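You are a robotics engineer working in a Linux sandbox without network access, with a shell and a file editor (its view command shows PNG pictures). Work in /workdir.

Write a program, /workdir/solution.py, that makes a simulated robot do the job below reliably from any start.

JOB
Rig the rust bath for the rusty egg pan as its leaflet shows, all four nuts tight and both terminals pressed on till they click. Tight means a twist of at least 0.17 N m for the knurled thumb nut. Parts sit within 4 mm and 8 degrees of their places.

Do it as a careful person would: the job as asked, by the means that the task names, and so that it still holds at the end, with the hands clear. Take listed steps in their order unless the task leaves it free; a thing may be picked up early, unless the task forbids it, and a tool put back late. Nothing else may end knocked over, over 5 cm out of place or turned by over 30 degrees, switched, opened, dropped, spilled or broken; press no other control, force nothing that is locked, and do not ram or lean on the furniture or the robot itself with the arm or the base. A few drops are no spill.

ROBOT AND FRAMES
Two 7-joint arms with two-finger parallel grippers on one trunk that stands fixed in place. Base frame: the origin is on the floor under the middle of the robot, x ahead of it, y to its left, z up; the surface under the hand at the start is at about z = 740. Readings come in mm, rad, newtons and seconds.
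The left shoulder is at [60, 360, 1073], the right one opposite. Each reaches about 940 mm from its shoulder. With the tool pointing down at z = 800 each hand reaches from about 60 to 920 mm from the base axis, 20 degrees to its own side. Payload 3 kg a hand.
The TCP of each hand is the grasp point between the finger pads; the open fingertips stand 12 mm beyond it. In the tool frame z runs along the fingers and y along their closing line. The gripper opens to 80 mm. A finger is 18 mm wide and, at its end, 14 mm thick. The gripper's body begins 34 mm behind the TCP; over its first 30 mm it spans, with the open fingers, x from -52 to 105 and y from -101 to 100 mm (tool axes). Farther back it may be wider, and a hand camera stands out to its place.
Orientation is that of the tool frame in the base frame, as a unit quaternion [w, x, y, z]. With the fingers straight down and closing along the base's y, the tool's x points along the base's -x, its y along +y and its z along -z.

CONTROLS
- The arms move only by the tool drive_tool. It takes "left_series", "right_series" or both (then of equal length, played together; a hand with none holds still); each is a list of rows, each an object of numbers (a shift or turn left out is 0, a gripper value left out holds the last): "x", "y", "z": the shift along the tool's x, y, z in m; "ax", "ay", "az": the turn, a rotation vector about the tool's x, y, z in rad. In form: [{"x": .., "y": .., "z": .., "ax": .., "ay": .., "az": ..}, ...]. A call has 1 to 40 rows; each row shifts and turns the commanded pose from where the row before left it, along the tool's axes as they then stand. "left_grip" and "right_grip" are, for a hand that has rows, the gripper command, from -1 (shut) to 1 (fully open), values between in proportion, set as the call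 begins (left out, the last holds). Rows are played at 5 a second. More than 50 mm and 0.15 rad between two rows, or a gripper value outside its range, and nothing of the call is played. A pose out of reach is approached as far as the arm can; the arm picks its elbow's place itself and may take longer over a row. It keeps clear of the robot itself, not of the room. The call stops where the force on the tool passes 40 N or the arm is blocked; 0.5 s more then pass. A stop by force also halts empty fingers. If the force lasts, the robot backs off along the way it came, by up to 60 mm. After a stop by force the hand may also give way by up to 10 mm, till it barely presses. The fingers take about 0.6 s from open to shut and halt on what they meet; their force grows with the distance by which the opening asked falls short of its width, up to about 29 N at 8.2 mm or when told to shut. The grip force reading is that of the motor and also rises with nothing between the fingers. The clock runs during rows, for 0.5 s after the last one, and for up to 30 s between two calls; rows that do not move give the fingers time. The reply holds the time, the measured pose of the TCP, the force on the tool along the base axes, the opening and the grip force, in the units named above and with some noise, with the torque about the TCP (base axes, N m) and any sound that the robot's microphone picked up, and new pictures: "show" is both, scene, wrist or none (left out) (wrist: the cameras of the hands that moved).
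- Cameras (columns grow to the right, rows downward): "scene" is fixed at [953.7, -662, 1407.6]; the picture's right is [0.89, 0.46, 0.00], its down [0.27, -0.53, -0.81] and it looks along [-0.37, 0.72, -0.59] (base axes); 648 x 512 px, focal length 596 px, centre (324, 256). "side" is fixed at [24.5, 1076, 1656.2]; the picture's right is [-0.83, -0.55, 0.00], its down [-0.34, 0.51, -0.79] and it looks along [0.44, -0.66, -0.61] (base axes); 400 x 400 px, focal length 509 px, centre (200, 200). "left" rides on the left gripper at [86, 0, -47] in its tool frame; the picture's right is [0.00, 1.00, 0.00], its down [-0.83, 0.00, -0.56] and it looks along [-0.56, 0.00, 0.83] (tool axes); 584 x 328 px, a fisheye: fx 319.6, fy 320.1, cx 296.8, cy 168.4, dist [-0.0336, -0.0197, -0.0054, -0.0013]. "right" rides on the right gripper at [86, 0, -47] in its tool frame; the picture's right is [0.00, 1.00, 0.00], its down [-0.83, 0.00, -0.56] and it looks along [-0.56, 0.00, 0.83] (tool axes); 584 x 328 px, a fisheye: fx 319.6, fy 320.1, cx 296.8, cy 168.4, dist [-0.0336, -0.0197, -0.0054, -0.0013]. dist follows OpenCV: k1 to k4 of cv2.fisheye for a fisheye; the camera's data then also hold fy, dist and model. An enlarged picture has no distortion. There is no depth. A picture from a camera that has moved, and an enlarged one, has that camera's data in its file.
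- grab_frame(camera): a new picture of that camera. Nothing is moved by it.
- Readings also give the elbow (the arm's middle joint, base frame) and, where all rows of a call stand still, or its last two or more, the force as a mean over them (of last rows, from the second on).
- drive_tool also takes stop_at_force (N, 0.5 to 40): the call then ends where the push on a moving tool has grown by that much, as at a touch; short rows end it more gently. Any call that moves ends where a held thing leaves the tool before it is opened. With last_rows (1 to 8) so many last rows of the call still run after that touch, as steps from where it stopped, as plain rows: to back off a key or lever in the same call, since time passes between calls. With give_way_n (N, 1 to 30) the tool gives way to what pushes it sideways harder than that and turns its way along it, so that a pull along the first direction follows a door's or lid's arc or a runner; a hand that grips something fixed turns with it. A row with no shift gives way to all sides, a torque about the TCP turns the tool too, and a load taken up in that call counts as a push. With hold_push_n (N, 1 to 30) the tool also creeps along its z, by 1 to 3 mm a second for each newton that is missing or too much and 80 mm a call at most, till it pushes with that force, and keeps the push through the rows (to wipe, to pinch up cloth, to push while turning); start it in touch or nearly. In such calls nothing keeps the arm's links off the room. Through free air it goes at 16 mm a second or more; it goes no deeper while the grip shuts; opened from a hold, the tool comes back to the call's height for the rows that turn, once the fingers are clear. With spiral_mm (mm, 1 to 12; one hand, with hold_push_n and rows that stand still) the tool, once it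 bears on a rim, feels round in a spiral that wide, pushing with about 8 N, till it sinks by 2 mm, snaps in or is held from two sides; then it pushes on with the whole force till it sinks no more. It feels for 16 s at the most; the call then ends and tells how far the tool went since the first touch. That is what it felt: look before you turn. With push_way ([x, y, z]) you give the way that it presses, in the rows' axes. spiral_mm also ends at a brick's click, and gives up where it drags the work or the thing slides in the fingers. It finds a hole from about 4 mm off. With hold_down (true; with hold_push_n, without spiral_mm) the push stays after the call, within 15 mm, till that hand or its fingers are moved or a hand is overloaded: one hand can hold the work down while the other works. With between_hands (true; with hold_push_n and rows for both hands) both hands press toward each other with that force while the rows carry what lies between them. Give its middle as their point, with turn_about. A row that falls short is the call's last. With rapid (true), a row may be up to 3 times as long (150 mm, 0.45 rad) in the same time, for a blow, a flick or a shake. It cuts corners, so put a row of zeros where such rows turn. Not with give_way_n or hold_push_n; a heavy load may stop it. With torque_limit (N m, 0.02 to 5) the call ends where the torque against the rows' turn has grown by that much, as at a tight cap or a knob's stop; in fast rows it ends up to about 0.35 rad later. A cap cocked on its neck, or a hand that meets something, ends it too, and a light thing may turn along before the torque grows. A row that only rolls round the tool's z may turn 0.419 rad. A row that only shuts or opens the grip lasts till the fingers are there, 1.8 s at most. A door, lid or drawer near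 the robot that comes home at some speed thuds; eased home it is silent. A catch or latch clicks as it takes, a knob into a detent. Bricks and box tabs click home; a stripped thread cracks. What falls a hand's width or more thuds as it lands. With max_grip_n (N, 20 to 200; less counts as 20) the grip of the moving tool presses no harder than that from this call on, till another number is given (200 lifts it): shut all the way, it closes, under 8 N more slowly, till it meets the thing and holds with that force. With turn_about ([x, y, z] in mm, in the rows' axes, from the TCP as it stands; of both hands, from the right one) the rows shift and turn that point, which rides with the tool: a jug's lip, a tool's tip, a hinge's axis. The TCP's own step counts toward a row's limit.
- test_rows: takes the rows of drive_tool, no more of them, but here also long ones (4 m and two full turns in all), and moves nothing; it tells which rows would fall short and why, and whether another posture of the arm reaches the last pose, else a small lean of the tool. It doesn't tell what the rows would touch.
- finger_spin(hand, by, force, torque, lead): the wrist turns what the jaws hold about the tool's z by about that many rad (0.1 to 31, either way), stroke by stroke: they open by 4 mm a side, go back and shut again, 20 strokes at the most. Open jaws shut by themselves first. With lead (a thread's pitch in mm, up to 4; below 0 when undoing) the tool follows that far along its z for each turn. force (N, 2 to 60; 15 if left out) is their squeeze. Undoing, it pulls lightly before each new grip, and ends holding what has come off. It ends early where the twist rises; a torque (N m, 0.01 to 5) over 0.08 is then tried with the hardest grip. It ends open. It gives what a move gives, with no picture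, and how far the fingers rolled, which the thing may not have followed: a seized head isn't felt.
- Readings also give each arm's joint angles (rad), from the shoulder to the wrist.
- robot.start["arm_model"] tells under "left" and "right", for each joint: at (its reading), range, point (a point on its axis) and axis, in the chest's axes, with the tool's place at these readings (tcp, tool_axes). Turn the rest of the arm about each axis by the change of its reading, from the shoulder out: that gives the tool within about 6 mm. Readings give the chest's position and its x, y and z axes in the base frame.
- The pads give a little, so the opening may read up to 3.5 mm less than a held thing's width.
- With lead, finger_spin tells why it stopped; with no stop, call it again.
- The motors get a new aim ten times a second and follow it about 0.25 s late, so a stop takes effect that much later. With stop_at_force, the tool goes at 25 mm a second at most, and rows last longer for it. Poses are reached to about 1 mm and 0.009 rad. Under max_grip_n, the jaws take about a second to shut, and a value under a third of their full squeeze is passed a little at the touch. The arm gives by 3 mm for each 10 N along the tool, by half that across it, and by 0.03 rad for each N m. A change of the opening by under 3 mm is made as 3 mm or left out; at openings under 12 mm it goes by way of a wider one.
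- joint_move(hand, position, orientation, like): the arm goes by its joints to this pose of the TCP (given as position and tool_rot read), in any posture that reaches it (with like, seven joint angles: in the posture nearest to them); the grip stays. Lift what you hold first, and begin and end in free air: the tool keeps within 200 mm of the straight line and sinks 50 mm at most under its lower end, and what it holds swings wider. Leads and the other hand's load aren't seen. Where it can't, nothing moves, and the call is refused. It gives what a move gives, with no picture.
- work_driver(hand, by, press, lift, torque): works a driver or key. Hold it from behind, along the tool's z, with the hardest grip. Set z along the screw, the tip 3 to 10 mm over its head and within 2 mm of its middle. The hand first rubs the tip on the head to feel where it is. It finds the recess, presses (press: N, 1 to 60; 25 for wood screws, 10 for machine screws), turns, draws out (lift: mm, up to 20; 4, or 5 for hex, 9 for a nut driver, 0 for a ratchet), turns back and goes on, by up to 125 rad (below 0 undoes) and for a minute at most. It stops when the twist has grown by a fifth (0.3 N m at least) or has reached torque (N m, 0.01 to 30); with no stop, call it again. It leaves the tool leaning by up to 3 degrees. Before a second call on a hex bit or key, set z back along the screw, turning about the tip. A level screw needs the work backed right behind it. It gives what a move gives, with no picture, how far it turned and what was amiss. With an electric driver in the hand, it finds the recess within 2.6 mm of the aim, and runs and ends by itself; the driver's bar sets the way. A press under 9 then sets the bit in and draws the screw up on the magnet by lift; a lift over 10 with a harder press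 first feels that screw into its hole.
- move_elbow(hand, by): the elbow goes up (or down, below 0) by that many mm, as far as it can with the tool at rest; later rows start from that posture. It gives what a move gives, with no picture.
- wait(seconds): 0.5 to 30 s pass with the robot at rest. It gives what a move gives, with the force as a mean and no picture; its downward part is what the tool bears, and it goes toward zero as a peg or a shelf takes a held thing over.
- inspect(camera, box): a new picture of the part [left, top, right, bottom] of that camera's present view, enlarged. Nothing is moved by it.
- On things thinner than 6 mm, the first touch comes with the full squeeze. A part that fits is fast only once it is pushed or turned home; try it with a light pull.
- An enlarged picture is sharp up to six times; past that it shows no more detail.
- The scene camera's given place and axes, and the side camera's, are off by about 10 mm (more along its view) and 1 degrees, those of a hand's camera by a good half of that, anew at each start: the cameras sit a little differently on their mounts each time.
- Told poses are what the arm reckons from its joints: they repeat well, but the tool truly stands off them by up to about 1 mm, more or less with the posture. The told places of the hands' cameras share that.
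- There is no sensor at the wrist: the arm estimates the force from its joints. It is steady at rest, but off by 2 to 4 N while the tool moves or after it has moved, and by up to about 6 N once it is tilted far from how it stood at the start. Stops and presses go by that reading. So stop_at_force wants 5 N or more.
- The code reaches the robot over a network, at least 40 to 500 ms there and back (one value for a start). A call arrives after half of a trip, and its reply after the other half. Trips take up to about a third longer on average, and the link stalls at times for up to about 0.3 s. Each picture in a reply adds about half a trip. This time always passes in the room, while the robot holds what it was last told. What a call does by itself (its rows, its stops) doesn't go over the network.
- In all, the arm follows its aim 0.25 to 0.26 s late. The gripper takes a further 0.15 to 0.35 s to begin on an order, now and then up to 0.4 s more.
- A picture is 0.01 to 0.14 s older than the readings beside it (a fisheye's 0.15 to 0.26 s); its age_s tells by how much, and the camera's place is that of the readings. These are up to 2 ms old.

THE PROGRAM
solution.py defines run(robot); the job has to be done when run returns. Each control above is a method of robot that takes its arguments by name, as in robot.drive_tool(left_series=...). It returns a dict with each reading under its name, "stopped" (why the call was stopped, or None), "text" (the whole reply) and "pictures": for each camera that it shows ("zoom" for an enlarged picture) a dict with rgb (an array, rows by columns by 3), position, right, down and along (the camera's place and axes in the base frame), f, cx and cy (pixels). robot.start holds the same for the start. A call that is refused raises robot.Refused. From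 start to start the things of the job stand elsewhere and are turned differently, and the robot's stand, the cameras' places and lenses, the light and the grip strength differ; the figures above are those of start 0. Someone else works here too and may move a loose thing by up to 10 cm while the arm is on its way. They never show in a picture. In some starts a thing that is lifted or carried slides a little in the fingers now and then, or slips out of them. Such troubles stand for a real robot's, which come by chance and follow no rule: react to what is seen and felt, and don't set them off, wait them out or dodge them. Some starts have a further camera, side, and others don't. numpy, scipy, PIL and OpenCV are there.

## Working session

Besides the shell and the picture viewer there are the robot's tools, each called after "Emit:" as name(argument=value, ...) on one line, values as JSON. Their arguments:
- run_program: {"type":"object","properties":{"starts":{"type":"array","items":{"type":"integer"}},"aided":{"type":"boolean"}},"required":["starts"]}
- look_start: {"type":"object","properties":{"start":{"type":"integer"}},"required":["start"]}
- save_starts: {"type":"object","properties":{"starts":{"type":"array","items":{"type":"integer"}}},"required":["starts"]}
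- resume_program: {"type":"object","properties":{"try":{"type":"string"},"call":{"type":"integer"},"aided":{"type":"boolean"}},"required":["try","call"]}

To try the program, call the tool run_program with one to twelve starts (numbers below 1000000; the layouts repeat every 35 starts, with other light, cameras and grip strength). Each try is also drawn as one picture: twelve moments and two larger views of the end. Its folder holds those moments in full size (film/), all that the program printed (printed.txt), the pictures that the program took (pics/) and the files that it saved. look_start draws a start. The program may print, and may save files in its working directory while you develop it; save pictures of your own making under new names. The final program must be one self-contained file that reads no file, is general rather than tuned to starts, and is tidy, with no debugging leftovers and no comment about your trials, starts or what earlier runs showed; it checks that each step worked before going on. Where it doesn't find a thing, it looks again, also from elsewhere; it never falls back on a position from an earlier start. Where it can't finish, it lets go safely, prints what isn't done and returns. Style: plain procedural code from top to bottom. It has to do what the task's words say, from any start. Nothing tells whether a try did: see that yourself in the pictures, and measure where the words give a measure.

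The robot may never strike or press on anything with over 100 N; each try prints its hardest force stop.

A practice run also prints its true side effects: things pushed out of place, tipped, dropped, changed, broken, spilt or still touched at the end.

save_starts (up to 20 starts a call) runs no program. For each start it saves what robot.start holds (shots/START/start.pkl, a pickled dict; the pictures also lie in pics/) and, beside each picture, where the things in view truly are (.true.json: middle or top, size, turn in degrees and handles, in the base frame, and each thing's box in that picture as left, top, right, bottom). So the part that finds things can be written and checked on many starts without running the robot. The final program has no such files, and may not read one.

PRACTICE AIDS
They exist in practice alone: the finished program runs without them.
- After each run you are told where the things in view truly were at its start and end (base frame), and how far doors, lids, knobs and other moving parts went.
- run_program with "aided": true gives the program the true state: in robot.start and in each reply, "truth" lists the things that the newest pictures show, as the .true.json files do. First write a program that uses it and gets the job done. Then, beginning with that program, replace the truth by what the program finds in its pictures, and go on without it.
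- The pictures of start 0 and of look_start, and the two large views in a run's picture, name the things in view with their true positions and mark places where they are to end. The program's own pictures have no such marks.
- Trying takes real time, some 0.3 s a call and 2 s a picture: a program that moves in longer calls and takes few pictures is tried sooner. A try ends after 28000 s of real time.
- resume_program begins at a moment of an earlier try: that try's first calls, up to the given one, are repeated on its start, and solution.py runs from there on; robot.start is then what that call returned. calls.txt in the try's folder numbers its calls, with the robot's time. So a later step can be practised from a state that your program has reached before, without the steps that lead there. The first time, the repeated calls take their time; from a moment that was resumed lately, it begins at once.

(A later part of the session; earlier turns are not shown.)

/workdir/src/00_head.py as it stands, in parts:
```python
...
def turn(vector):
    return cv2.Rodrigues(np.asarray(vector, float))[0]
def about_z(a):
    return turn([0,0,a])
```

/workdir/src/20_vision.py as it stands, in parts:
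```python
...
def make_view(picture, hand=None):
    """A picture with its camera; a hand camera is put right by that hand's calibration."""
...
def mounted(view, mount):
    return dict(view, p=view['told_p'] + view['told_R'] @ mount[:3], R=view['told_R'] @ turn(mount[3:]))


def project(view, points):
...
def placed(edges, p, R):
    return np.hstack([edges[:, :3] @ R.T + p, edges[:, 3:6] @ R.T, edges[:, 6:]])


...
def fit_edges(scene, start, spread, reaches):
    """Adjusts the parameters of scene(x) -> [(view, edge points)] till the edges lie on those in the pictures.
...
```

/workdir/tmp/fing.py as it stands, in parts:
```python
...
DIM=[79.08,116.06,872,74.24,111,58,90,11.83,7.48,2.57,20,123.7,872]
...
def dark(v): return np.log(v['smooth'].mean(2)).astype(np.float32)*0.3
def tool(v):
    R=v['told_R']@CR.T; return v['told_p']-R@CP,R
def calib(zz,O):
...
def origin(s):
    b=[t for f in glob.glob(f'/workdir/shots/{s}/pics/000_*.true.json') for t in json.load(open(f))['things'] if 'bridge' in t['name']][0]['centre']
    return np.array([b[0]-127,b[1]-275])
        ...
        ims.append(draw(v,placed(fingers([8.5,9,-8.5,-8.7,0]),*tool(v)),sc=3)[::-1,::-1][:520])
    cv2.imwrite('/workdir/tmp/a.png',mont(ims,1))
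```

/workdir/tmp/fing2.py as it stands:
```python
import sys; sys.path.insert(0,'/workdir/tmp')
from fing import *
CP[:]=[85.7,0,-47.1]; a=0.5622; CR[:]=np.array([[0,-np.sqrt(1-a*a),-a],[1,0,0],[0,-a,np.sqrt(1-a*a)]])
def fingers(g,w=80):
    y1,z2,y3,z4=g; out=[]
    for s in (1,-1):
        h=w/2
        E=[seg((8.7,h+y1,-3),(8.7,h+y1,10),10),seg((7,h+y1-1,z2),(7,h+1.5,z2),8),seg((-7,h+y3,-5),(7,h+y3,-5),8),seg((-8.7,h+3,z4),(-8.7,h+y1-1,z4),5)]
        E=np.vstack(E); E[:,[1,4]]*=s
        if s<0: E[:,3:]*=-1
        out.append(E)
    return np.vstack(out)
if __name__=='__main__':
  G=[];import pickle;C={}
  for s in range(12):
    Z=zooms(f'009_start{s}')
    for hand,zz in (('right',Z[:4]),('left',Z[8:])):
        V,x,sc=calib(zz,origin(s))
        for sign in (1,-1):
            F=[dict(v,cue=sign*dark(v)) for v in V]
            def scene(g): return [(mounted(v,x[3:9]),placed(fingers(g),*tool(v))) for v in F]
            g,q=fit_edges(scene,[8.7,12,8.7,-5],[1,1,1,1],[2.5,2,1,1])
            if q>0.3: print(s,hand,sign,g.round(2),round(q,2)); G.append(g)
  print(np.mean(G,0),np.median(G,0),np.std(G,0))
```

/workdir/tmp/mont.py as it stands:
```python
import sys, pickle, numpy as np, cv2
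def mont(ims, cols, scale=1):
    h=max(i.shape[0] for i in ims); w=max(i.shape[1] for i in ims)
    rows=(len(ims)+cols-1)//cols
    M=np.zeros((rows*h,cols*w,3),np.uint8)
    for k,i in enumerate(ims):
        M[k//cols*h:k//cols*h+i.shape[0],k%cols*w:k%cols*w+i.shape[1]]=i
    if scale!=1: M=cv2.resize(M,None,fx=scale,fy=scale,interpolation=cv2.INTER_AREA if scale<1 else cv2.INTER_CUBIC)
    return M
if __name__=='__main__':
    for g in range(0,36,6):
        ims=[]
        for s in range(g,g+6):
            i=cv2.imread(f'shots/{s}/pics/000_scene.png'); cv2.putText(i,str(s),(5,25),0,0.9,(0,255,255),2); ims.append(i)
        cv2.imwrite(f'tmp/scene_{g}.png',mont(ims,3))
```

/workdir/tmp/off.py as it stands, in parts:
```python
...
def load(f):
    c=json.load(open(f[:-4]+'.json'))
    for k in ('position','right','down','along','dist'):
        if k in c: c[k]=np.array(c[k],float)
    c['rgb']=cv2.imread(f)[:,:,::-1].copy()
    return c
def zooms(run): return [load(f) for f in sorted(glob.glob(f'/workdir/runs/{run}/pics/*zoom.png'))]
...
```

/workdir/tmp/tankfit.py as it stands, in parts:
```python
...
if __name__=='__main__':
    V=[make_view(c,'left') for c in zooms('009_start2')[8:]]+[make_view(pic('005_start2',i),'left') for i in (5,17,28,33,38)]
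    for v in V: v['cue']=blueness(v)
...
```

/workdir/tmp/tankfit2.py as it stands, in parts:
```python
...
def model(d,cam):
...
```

```bash
cd /workdir; cat > tmp/fing3.py <<'E'
import sys; sys.path.insert(0,'/workdir/tmp')
from fing2 import *
def calib2(zz,O,g=(9.12,11.85,8.2,-4.87),rep=1):
    V,x,sc=calib(zz,O); x0=x.copy()
    F=[dict(v,cue=-dark(v)) for v in V]
    def scene(x): return sc(x)+[(mounted(v,x[3:9]),placed(fingers(g),*tool(v))) for v in F]*rep
    x,q=fit_edges(scene,x,[10,10,.05,5,5,5,.01,.01,.01,3],[2.5,2,1.5,1,1,1])
    return V,x,x0,q,sc
if __name__=='__main__':
  G=[]
  for s in range(12):
    Z=zooms(f'009_start{s}')
    for hand,zz in (('right',Z[:4]),('left',Z[8:])):
        O=origin(s); V,x,x0,q,sc=calib2(zz,O,rep=3)
        per=[]
        for v in V:
            def one(y): 
                p=np.array([y[0],y[1],y[3]-872]);R=about_z(y[2])@turn([y[4],y[5],0])
                w=mounted(v,x[3:9]); return [(w,placed(placed(model(DIM,(w['p']-p)@R),[0,0,-872],np.eye(3)),p+[0,0,872],R))]
            y,qq=fit_edges(one,[*x[:3],x[9],0,0],[3,3,.02,3,.005,.005],[2,1.5,1,1])
            per.append(f"({y[0]-O[0]:4.1f} {y[1]-O[1]:4.1f} {y[3]-872:4.1f} {y[2]*1000:3.0f})")
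        e=np.r_[x[:2]-O,x[9]-872,x[2]*1000]; G.append(e)
        print(s,hand[0],e.round(1),round(q,2),' '.join(per))
  print(np.mean(G,0).round(2),np.std(G,0).round(2))
E
python3 tmp/fing3.py
```

```text
0 r [ 0.5  0.6  0.1 -2.3] 0.74 ( 0.2  0.3 -0.3  -0) ( 1.1  0.3 -0.4   1) ( 0.7  1.0  0.1  -3) ( 0.5  0.6  0.1  -3)
0 l [ 0.2  1.1 -0.1  0.6] 0.82 ( 0.1  1.4 -0.0   2) ( 0.4  1.1 -0.4   0) ( 0.5  1.3 -0.4  -2) ( 0.2  1.0 -0.7  -3)
1 r [ 0.9  0.1 -1.1 -3.7] 0.78 ( 0.9  0.0 -1.1  -3) ( 0.5  0.2 -1.4   1) ( 1.2 -0.1 -1.1  -5) ( 0.8  0.1 -1.2  -5)
1 l [ 1.9  1.3 -2.2 -2.4] 0.77 ( 1.6  1.5 -2.1   3) ( 2.1  0.4 -2.4  -0) ( 1.9  1.3 -2.1  -3) ( 2.0  2.3 -2.8  -3)
2 r [ 0.7 -0.5 -1.1 -2.2] 0.8 ( 0.8 -1.0  0.0  -2) ( 0.5  0.1 -0.6   2) ( 0.9 -0.4 -1.3  -3) ( 0.7 -0.6 -0.7  -4)
2 l [ 1.   0.1 -1.4 -0. ] 0.74 ( 1.1  0.3 -1.5   1) ( 0.9 -0.0 -1.6   1) ( 0.8 -0.1 -0.8  -2) ( 1.1 -0.1 -0.7  -3)
3 r [ 0.2 -1.  -0.7 -3. ] 0.86 ( 0.1 -1.1 -1.0  -2) ( 0.7 -1.0 -1.1  -3) ( 0.3 -1.0 -0.7  -4) ( 0.1 -1.0 -0.6  -3)
3 l [-0.7 -1.1 -1.2  0.7] 0.82 (-0.7 -1.1 -1.2   1) (-0.6 -1.0 -1.3   1) (-0.8 -1.1 -1.2  -0) (-0.8 -1.2 -0.9  -0)
4 r [-0.7 -1.  -0.3 -2.3] 0.87 (-0.7 -1.1 -0.2  -2) (-0.5 -1.1 -0.6  -2) (-0.5 -0.9 -0.5  -2) (-0.6 -1.0 -0.2  -2)
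4 l [ 0.9  0.1 -0.7 -0.6] 0.85 ( 0.8  0.3 -1.2  -0) ( 1.2 -0.7 -1.0  -1) ( 1.1  0.1 -0.8  -1) ( 1.0  0.1 -0.6  -1)
5 r [-0.1  0.4 -0.8 -2.4] 0.83 (-0.0  0.5 -0.7  -2) (-0.2 -0.2 -0.9  -1) (-0.0  0.5 -1.0  -2) (-0.0  0.3 -0.5  -3)
5 l [ 0.4  1.  -0.9  6.3] 0.86 ( 0.4  0.8 -0.8   6) ( 1.2  1.2 -1.6   7) ( 0.4  1.0 -1.0   6) ( 0.3  1.2 -0.9   7)
6 r [-0.3 -0.4 -0.9 -0.7] 0.84 (-0.3 -0.3 -1.0  -1) (-0.1 -0.5 -1.2   1) (-0.5 -0.3 -0.4  -0) (-0.1 -0.4 -0.5  -2)
6 l [-0.4 -0.9 -0.5  1.6] 0.92 (-0.5 -0.7 -0.6   2) (-0.4 -0.8 -0.3   1) (-0.3 -0.9 -0.6   1) (-0.4 -0.8 -0.6   0)
7 r [ 0.5  0.3  0.2 -1.5] 0.67 ( 0.4  0.3  0.1  -0) (-0.4 -0.3 -0.5  -2) ( 0.3  0.4  0.5  -2) ( 0.7  0.1 -0.8  -4)
7 l [ 0.3  1.3 -0.6  6. ] 0.87 ( 0.2  1.2 -0.4   7) ( 0.6  1.1 -1.0   4) (-0.1  1.5 -0.4   3) ( 0.4  1.5 -1.0   3)
8 r [ 0.6 -0.3 -0.9 -1.7] 0.81 ( 0.6 -0.3 -1.0  -1) ( 0.9 -0.3 -0.6  -0) ( 0.5 -0.5 -0.8  -3) ( 0.5 -0.0 -1.2  -5)
8 l [ 2.3  1.2 -1.1  5.6] 0.82 ( 2.3  1.1 -1.1   6) ( 2.1  1.7 -1.1   2) ( 2.1  1.2 -0.7   4) ( 2.0  1.6 -1.7   7)
9 r [-0.5  0.  -0.8 -4.5] 0.74 (-0.7  0.1 -1.1  -5) (-0.2 -0.1 -0.8  -2) (-0.3  0.1 -1.0  -6) (-0.4 -0.0 -1.1  -4)
9 l [-0.3 -0.9 -0.9 -2.2] 0.81 (-0.3 -0.4 -1.2  -2) (-0.2 -1.1 -1.2  -2) (-0.2 -1.0 -0.8  -3) (-0.3 -0.9 -0.7  -3)
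10 r [-0.4  0.1 -4.5 -1.3] 0.55 (-0.4 -0.0 -4.6  -1) (-0.4  0.6 -4.0   6) (-0.5  0.4 -5.0   4) (-0.2  0.1 -4.3  -2)
10 l [-0.1  0.3 -1.2  2.9] 0.79 ( 0.0  0.3 -1.2   3) (-0.2  0.2 -1.8   4) ( 0.1  0.1 -1.1   1) (-0.1  0.3 -1.1   0)
11 r [ 0.   0.9  0.1 -3. ] 0.71 ( 0.0  1.1 -0.0  -3) (-0.2  0.1 -0.5  -2) (-0.5  0.9  0.7  -4) (-0.0  0.9  0.1  -3)
11 l [-1.1  0.4 -0.5  0.9] 0.83 (-1.1  0.5 -0.4   1) (-1.0  0.1 -1.2   0) (-1.2  0.7 -0.3   3) (-1.0  0.3 -0.6  -1)
[ 0.24  0.13 -0.92 -0.38] [0.78 0.76 0.91 2.93]
```

```bash
cd /workdir
cat > tmp/meas.py <<'E'
import sys; sys.path.insert(0,'/workdir/tmp')
from fing3 import *
from mont import mont
import pickle
if not os.path.exists('/workdir/tmp/cal2.pkl'):
    Z=zooms('009_start2');C={}
    for hand,zz in (('right',Z[:4]),('left',Z[8:])): C[hand]=calib2(zz,origin(2),rep=3)[1]
    pickle.dump(C,open('/workdir/tmp/cal2.pkl','wb'))
C=pickle.load(open('/workdir/tmp/cal2.pkl','rb'))
for h in C: MOUNT[h]=C[h][3:9]
def plane(view,o,a,b,ra,rb,res,step=5,lab=10):
    """picture on plane o + s*a (to the right) + t*b (up); o in tank frame"""
    x=C[view['hand']]; o=np.array(o,float)+[x[0],x[1],x[9]-871.1]
    s=np.arange(ra[0],ra[1],res)+res/2;t=np.arange(rb[1],rb[0],-res)-res/2
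    P=o+s[None,:,None]*np.array(a)+t[:,None,None]*np.array(b)
    uv=project(view,P).astype(np.float32)
    img=cv2.remap(view['rgb'][:,:,::-1].copy(),uv[...,0],uv[...,1],cv2.INTER_CUBIC)
    for k in np.arange(-1000,1000,step):
        c=int(round((k-ra[0])/res)); r=int(round((rb[1]-k)/res)); col=(0,255,255) if k%lab==0 else (255,255,255)
        if 0<=c<img.shape[1]:
            img[::4,c]=col
            if k%lab==0: cv2.putText(img,str(int(k)),(c+2,12),0,0.4,(0,255,0),1)
        if 0<=r<img.shape[0]:
            img[r,::4]=col
            if k%lab==0: cv2.putText(img,str(int(k)),(0,r-2),0,0.4,(0,255,0),1)
    return img
L=lambda i:make_view(pic('005_start2',i),'left'); Rr=lambda i:make_view(pic('006_start2',i),'right')
if __name__=='__main__':
    ims=[plane(L(44),(127,275,778),(0,-1,0),(1,0,0),(-25,25),(-25,25),0.1),
     plane(L(45),(127,275,778),(0,-1,0),(1,0,0),(50,125),(-37.5,37.5),0.15),
     plane(L(54),(64,275,766),(0,-1,0),(0,0,1),(-15,15),(-5,25),0.06),
     plane(L(12),(0,0,800),(0,-1,0),(1,0,0),(-62.5,62.5),(-62.5,62.5),0.25,10,20),
     plane(Rr(11),(135,-225,0),(0,-1,0),(0,0,1),(-100,100),(740,940),0.4,10,20),
     plane(Rr(12),(135,-225,0),(0,-1,0),(0,0,1),(-25,25),(885,935),0.1),
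     plane(Rr(13),(28,-295,0),(0,-1,0),(0,0,1),(-15,15),(872,902),0.06),
     plane(Rr(5),(0,-260,752),(0,-1,0),(1,0,0),(-200,200),(-150,250),0.8,20,40)]
    cv2.imwrite('/workdir/tmp/a.png',mont(ims,4))
E
python3 tmp/meas.py
```

```text
(no output)
```

View /workdir/tmp/a.png

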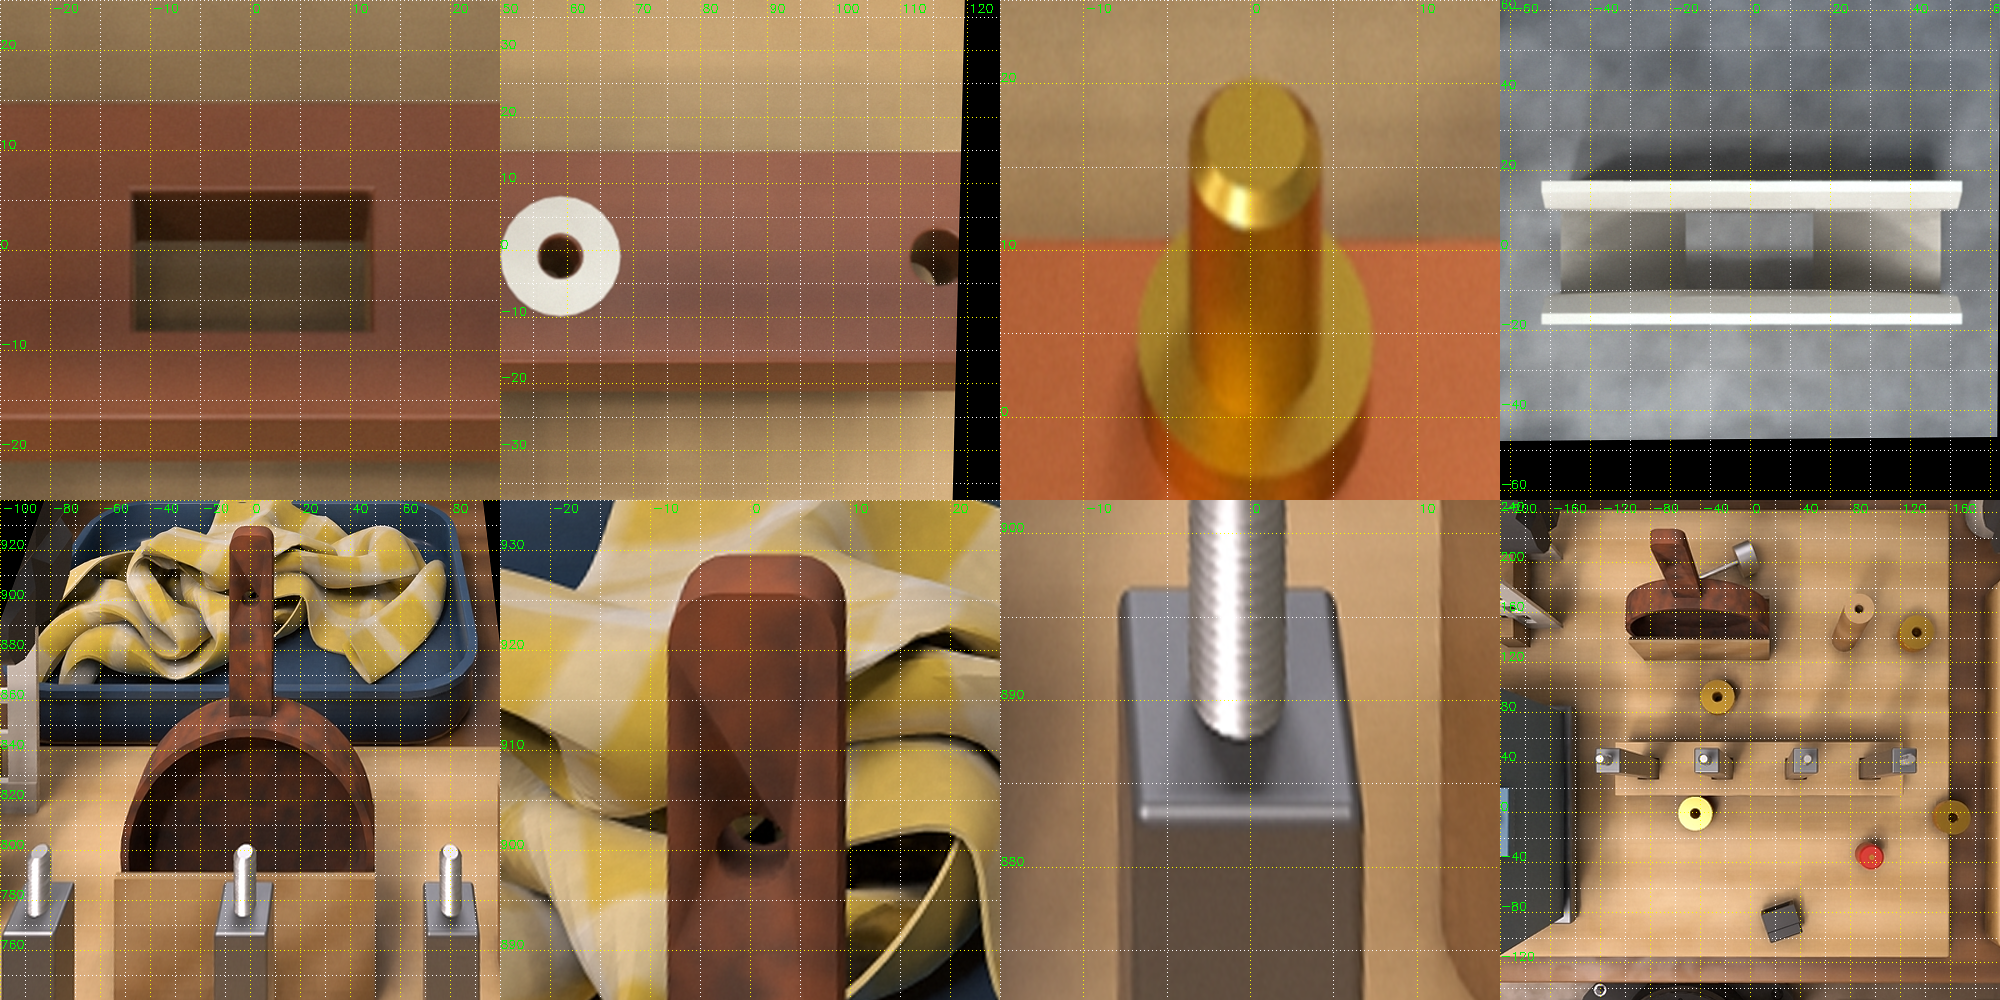

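```bash
cd /workdir
python3 - <<'E'
import sys; sys.path.insert(0,'/workdir/tmp')
from meas import *
R7=lambda i:make_view(pic('007_start2',i),'right')
o=np.array([500,60,1000.])-[510,105,0]
ims=[plane(R7(17),o+[0,-17,0],(-1,0,0),(0,0,1),(-100,150),(-30,220),0.4,10,20),
plane(R7(13),o+[0,-22,0],(1,0,0),(0,0,1),(-125,125),(-30,220),0.4,10,20),
plane(R7(12),o+[0,-9,0],(1,0,0),(0,0,1),(-31,31),(-17,45),0.1,5,10)]
cv2.imwrite('/workdir/tmp/a.png',mont(ims,3))
E
```

```text
(no output)
```

View /workdir/tmp/a.png

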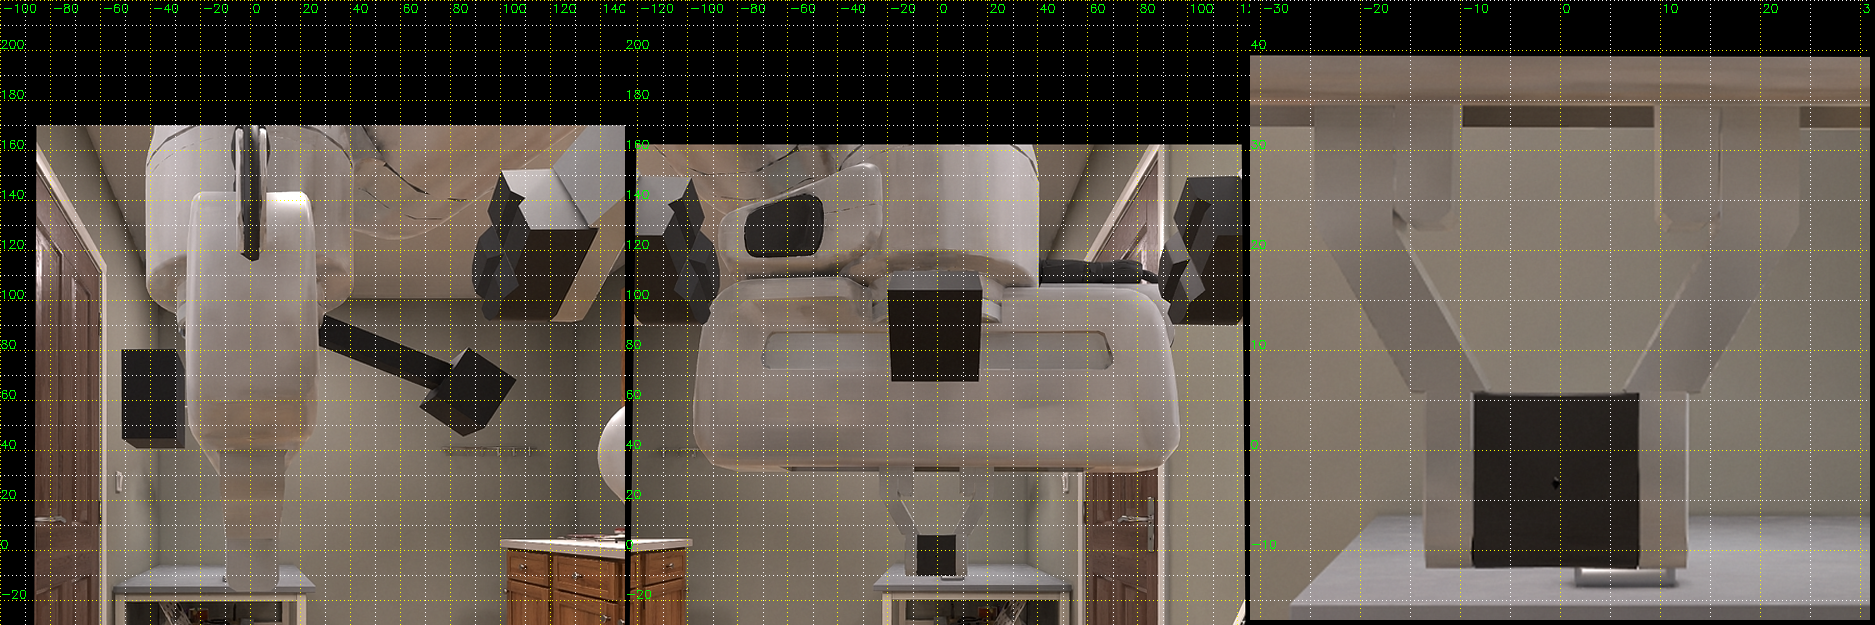

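```bash
cd /workdir; ls -la . src tmp runs | head -100
```

```text
.:
total 48
drwxr-xr-x  8 agent agent 4096 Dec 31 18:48 .
drwxr-xr-x 22 root  root  4096 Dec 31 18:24 ..
-rw-r--r--  1 agent agent 2928 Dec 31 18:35 lib0.py
-rw-r--r--  1 agent agent 2070 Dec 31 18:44 lib1.py
drwxr-xr-x  2 agent agent 4096 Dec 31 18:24 pics
drwxr-xr-x 20 agent agent 4096 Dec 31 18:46 runs
drwxr-xr-x 39 agent agent 4096 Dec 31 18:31 shots
-rw-r--r--  1 agent agent 2754 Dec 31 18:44 solution.py
drwxr-xr-x  2 agent agent 4096 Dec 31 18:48 src
drwxr-xr-x  3 agent agent 4096 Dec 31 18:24 start0
drwxr-xr-x  2 agent agent 4096 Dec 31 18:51 tmp

runs:
total 80
drwxr-xr-x 20 agent agent 4096 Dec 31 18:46 .
drwxr-xr-x  8 agent agent 4096 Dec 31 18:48 ..
drwxr-xr-x  4 agent agent 4096 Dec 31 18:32 003_start2
drwxr-xr-x  4 agent agent 4096 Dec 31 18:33 004_start2
drwxr-xr-x  4 agent agent 4096 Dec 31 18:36 005_start2
drwxr-xr-x  4 agent agent 4096 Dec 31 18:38 006_start2
drwxr-xr-x  4 agent agent 4096 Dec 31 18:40 007_start2
drwxr-xr-x  4 agent agent 4096 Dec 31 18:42 008_start2
drwxr-xr-x  4 agent agent 4096 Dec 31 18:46 009_start0
drwxr-xr-x  4 agent agent 4096 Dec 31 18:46 009_start1
drwxr-xr-x  4 agent agent 4096 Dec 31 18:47 009_start10
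drwxr-xr-x  4 agent agent 4096 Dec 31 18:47 009_start11
drwxr-xr-x  4 agent agent 4096 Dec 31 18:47 009_start2
drwxr-xr-x  4 agent agent 4096 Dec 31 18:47 009_start3
drwxr-xr-x  4 agent agent 4096 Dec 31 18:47 009_start4
drwxr-xr-x  4 agent agent 4096 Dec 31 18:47 009_start5
drwxr-xr-x  4 agent agent 4096 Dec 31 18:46 009_start6
drwxr-xr-x  4 agent agent 4096 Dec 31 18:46 009_start7
drwxr-xr-x  4 agent agent 4096 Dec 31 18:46 009_start8
drwxr-xr-x  4 agent agent 4096 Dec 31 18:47 009_start9

src:
total 20
drwxr-xr-x 2 agent agent 4096 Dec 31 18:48 .
drwxr-xr-x 8 agent agent 4096 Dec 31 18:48 ..
-rw-r--r-- 1 agent agent  278 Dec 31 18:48 00_head.py
-rw-r--r-- 1 agent agent 6915 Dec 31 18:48 20_vision.py

tmp:
total 21072
drwxr-xr-x 2 agent agent    4096 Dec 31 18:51 .
drwxr-xr-x 8 agent agent    4096 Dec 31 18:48 ..
-rw-r--r-- 1 agent agent 1247816 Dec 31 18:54 a.png
-rw-r--r-- 1 agent agent     357 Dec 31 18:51 cal2.pkl
-rw-r--r-- 1 agent agent    1907 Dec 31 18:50 fing.py
-rw-r--r-- 1 agent agent    1076 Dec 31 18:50 fing2.py
-rw-r--r-- 1 agent agent    1195 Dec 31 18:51 fing3.py
-rw-r--r-- 1 agent agent     224 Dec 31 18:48 m2left.npy
-rw-r--r-- 1 agent agent    2096 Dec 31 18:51 meas.py
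-rw-r--r-- 1 agent agent     720 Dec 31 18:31 mont.py
-rw-r--r-- 1 agent agent    1004 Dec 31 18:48 off.py
-rw-r--r-- 1 agent agent 3421089 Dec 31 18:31 scene_0.png
-rw-r--r-- 1 agent agent 3439326 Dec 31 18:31 scene_12.png
-rw-r--r-- 1 agent agent 3256909 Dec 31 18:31 scene_18.png
-rw-r--r-- 1 agent agent 3348773 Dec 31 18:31 scene_24.png
-rw-r--r-- 1 agent agent 3377676 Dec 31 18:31 scene_30.png
-rw-r--r-- 1 agent agent 3419657 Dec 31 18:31 scene_6.png
-rw-r--r-- 1 agent agent    3010 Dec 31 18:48 tankfit.py
-rw-r--r-- 1 agent agent    2333 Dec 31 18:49 tankfit2.py
-rw-r--r-- 1 agent agent     744 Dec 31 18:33 zm.py
```

```bash
cd /workdir; cat src/00_head.py src/20_vision.py; cat lib1.py
```

```text
import math

import cv2
import numpy as np
from scipy.spatial.transform import Rotation as Rot

PIXEL_ORIGIN = 0.5
EDGE_FLOOR, EDGE_FULL = 0.004, 0.015
MOUNT = {}

def turn(vector):
    return cv2.Rodrigues(np.asarray(vector, float))[0]
def about_z(a):
    return turn([0,0,a])
# ---------------------------------------------------------------- cameras

def make_view(picture, hand=None):
    """A picture with its camera; a hand camera is put right by that hand's calibration."""
    axes = np.column_stack([picture['right'], picture['down'], picture['along']]).astype(float)
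    view = {k: picture[k] for k in ('rgb', 'f', 'cx', 'cy', 'fy', 'dist') if k in picture}
    view.update(told_p=np.array(picture['position'], float), told_R=Rot.from_matrix(axes).as_matrix(), hand=hand)
    view['smooth'] = cv2.GaussianBlur(np.sqrt(picture['rgb'].astype(np.float32) / 255 + 0.01), (0, 0), 1.0)
    return mounted(view, MOUNT.get(hand, np.zeros(6)))


def mounted(view, mount):
    return dict(view, p=view['told_p'] + view['told_R'] @ mount[:3], R=view['told_R'] @ turn(mount[3:]))


def project(view, points):
    q = (np.asarray(points, float) - view['p']) @ view['R']
    if 'dist' in view:
        r = np.hypot(q[..., 0], q[..., 1]) + 1e-9
        t = np.arctan2(r, q[..., 2])
        k = view['dist']
        s = t * (1 + k[0] * t ** 2 + k[1] * t ** 4 + k[2] * t ** 6 + k[3] * t ** 8) / r
        s = np.where(t < 1.2, s, 1e3)
    else:
        s = 1 / np.maximum(q[..., 2], 1e-3)
    return np.stack([view['cx'] + view['f'] * s * q[..., 0] - PIXEL_ORIGIN,
                     view['cy'] + view.get('fy', view['f']) * s * q[..., 1] - PIXEL_ORIGIN], -1)


def rays(view, uv):
    uv = np.asarray(uv, float) + PIXEL_ORIGIN
    d = np.stack([(uv[..., 0] - view['cx']) / view['f'], (uv[..., 1] - view['cy']) / view['f'],
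                  np.ones(uv.shape[:-1])], -1) @ view['R'].T
    return d / np.linalg.norm(d, axis=-1, keepdims=True)


def on_level(view, uv, z):
    d = rays(view, uv)
    return view['p'] + d * ((z - view['p'][2]) / d[..., 2])[..., None]


def in_picture(view, uv, margin=0.0):
    h, w = view['rgb'].shape[:2]
    return (uv[..., 0] >= margin) & (uv[..., 0] <= w - 1 - margin) & (uv[..., 1] >= margin) & (uv[..., 1] <= h - 1 - margin)


def sample(image, uv):
    uv = np.asarray(uv, np.float32)
    flat = uv.reshape(-1, uv.shape[-2], 2)
    values = cv2.remap(image, flat[..., 0], flat[..., 1], cv2.INTER_LINEAR, borderMode=cv2.BORDER_REPLICATE)
    return values.reshape(uv.shape[:-1] + image.shape[2:])


# ---------------------------------------------------------------- fitting edge models to pictures

def line(a, b, spacing=3.0, inset=1.0):
    """Points along an edge, each with its direction: rows of x, y, z, dx, dy, dz."""
    a, b = np.array(a, float), np.array(b, float)
    length = np.linalg.norm(b - a)
    way = (b - a) / length
    s = np.linspace(inset, length - inset, max(2, int(length / spacing)))
    return np.hstack([a + s[:, None] * way, np.tile(way, (len(s), 1))])


def loop(corners, spacing=3.0, inset=1.0):
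    return np.vstack([line(a, b, spacing, inset) for a, b in zip(corners, list(corners[1:]) + [corners[0]])])


def rectangle(x, y, z, half_x, half_y, spacing=3.0, inset=1.0):
    """Anticlockwise seen from above, so that the inside is to the left of each direction."""
    return loop([(x + i * half_x, y + j * half_y, z) for i, j in ((1, -1), (1, 1), (-1, 1), (-1, -1))], spacing, inset)


def circle(x, y, z, radius, count=24):
    a = np.linspace(0, 2 * np.pi, count, endpoint=False)
    return np.column_stack([x + radius * np.cos(a), y + radius * np.sin(a), np.full(count, z), -np.sin(a), np.cos(a), 0 * a])


def placed(edges, p, R):
    return np.hstack([edges[:, :3] @ R.T + p, edges[:, 3:6] @ R.T, edges[:, 6:]])


def search_edges(view, edges, reach):
    """For each model point the sharpest change of colour within `reach` mm across its edge."""
    uv = project(view, edges[:, :3])
    along = project(view, edges[:, :3] + 0.1 * edges[:, 3:6]) - uv
    along /= np.linalg.norm(along, axis=1, keepdims=True) + 1e-9
    across = np.column_stack([along[:, 1], -along[:, 0]])
    scale = view['f'] / np.maximum((edges[:, :3] - view['p']) @ view['R'][:, 2], 10)
    pixels = np.maximum(reach * scale, 2.0)
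    n = int(min(pixels.max(), 60)) + 2
    s = np.arange(-n, n + 1)
    grid = uv[:, None] + s[None, :, None] * across[:, None]
    image = view.get('cue', view['smooth'])
    profile = sum(sample(image, grid + k * along[:, None]) for k in (-2, 0, 2)) / 3
    change = (profile[:, 2:] - profile[:, :-2]) / 2
    strength = np.linalg.norm(change, axis=2) if change.ndim == 3 else np.maximum(change, 0)
    s = s[1:-1]
    peak = np.zeros_like(strength, bool)
    peak[:, 1:-1] = (strength[:, 1:-1] >= strength[:, 2:]) & (strength[:, 1:-1] > strength[:, :-2])
    score = strength * peak * np.clip(1 - 0.6 * (s / pixels[:, None]) ** 2, 0, 1) * (np.abs(s) <= pixels[:, None] + 0.5)
    best = np.clip(score.argmax(1), 1, len(s) - 2)
    i = np.arange(len(uv))
    a, b, c = strength[i, best - 1], strength[i, best], strength[i, best + 1]
    offset = s[best] + np.clip(0.5 * (a - c) / np.minimum(a - 2 * b + c, -1e-9), -0.5, 0.5)
    seen = in_picture(view, uv, 4)
    weight = np.clip((score[i, best] - EDGE_FLOOR) / EDGE_FULL, 0, 1) * seen
    return uv + offset[:, None] * across, across, scale, weight, seen


def fit_edges(scene, start, spread, reaches):
    """Adjusts the parameters of scene(x) -> [(view, edge points)] till the edges lie on those in the pictures.

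    `spread` is how far each parameter is expected to be from `start`; `reaches` are the search widths in mm,
    round by round. Gives the parameters and the share of the model's edges that was found.
    """
    start, spread = np.array(start, float), np.array(spread, float)
    x = start.copy()
    for reach in reaches:
        pairs = scene(x)
        shown = [edges[:, 6] > 0 if edges.shape[1] > 6 else np.ones(len(edges), bool) for _, edges in pairs]
        if not any(s.any() for s in shown):
            return x, 0.0
        found = [search_edges(view, edges[s], reach) for (view, edges), s in zip(pairs, shown) if s.any()]
        spots, across, scale, weight, seen = (np.concatenate(part) for part in zip(*found))

        def misses(y):
            uv = np.vstack([project(view, edges[s, :3]) for (view, edges), s in zip(scene(y), shown) if s.any()])
            return ((uv - spots) * across).sum(1) / scale

        miss = misses(x)
        slope = np.column_stack([(misses(x + 0.01 * step) - miss) * 100 for step in np.diag(spread)])
        step = np.zeros(len(x))
        for softness in (0.6, 0.4, 0.25, 0.15, 0.15):
            noise = max(softness * reach, 0.12)
            w = weight / (1 + ((miss + slope @ step) / noise) ** 2) ** 2 / (3 * noise) ** 2
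            step = -np.linalg.solve(slope.T @ (slope * w[:, None]) + np.eye(len(x)),
                                    slope.T @ (w * miss) + (x - start) / spread)
        x = x + step * spread
    close = np.abs(miss + slope @ step) < np.maximum(0.35, 0.7 / scale)
    return x, float((np.minimum(2 * weight, 1) * close).sum() / max(seen.sum(), 0.5 * len(seen), 1))
import numpy as np, cv2, math
from scipy.spatial.transform import Rotation as Rot
S = {}; CMD = {}
def note(r):
    S.update({k: v for k, v in r.items() if k != 'pictures'})
    return r
def pose(hand):
    q = S[hand + '_tool_rot']
    return np.array(S[hand + '_position'], float), Rot.from_quat([q[1], q[2], q[3], q[0]]).as_matrix()
def down(yaw=0.0, pitch=0.0):
    return Rot.from_euler('z', yaw, degrees=True).as_matrix() @ Rot.from_euler('y', -pitch, degrees=True).as_matrix() @ np.diag([-1.0, 1.0, -1.0])
def rows_to(p0, R0, p1, R1, step=40.0, turn=0.14):
    rv = Rot.from_matrix(R0.T @ R1).as_rotvec()
    n = max(1, int(math.ceil(max(np.linalg.norm(p1 - p0) / step, np.linalg.norm(rv) / turn))))
    rows = []
    R = R0
    for i in range(n):
        d = R.T @ (p1 - p0) / n / 1000
        rows.append(dict(x=d[0], y=d[1], z=d[2], ax=rv[0] / n, ay=rv[1] / n, az=rv[2] / n))
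        R = R @ Rot.from_rotvec(rv / n).as_matrix()
    return [{k: float(v) for k, v in r.items()} for r in rows]
def move(robot, hand, p=None, R=None, step=40.0, **kw):
    p0, R0 = CMD.get(hand) or pose(hand)
    p = p0 if p is None else np.array(p, float)
    R = R0 if R is None else R
    rows = rows_to(p0, R0, p, R, step)
    if 'grip' in kw: kw[hand + '_grip'] = kw.pop('grip')
    r = note(robot.drive_tool(**{hand + '_series': rows+[{'x':0.0}]}, **kw))
    p1, R1 = pose(hand)
    e=np.linalg.norm(p1-p); a=np.linalg.norm(Rot.from_matrix(R.T @ R1).as_rotvec())
    CMD[hand]=(p,R)
    if r['stopped'] or e>3 or a>0.03:
        CMD[hand]=(p1,R1)
        print('move', hand, np.round(p, 1), '->', p1, 'rot err', round(a, 3), r['stopped'], S[hand+'_joint angles'])
    return r
def look_pose(P, dist, yaw, pitch):
    R = down(yaw, pitch)
    cam = np.asarray(P, float) - dist * (R @ np.array([-0.563, 0, 0.8265]))
    return cam - R @ np.array([86, 0, -47.0]), R
def shot(robot, hand, P, dist, yaw, pitch, box=(133,4,461,328)):
    p, R = look_pose(P, dist, yaw, pitch)
    r = move(robot, hand, p, R)
    return robot.inspect(camera=hand, box=list(box))['pictures']['zoom']
```

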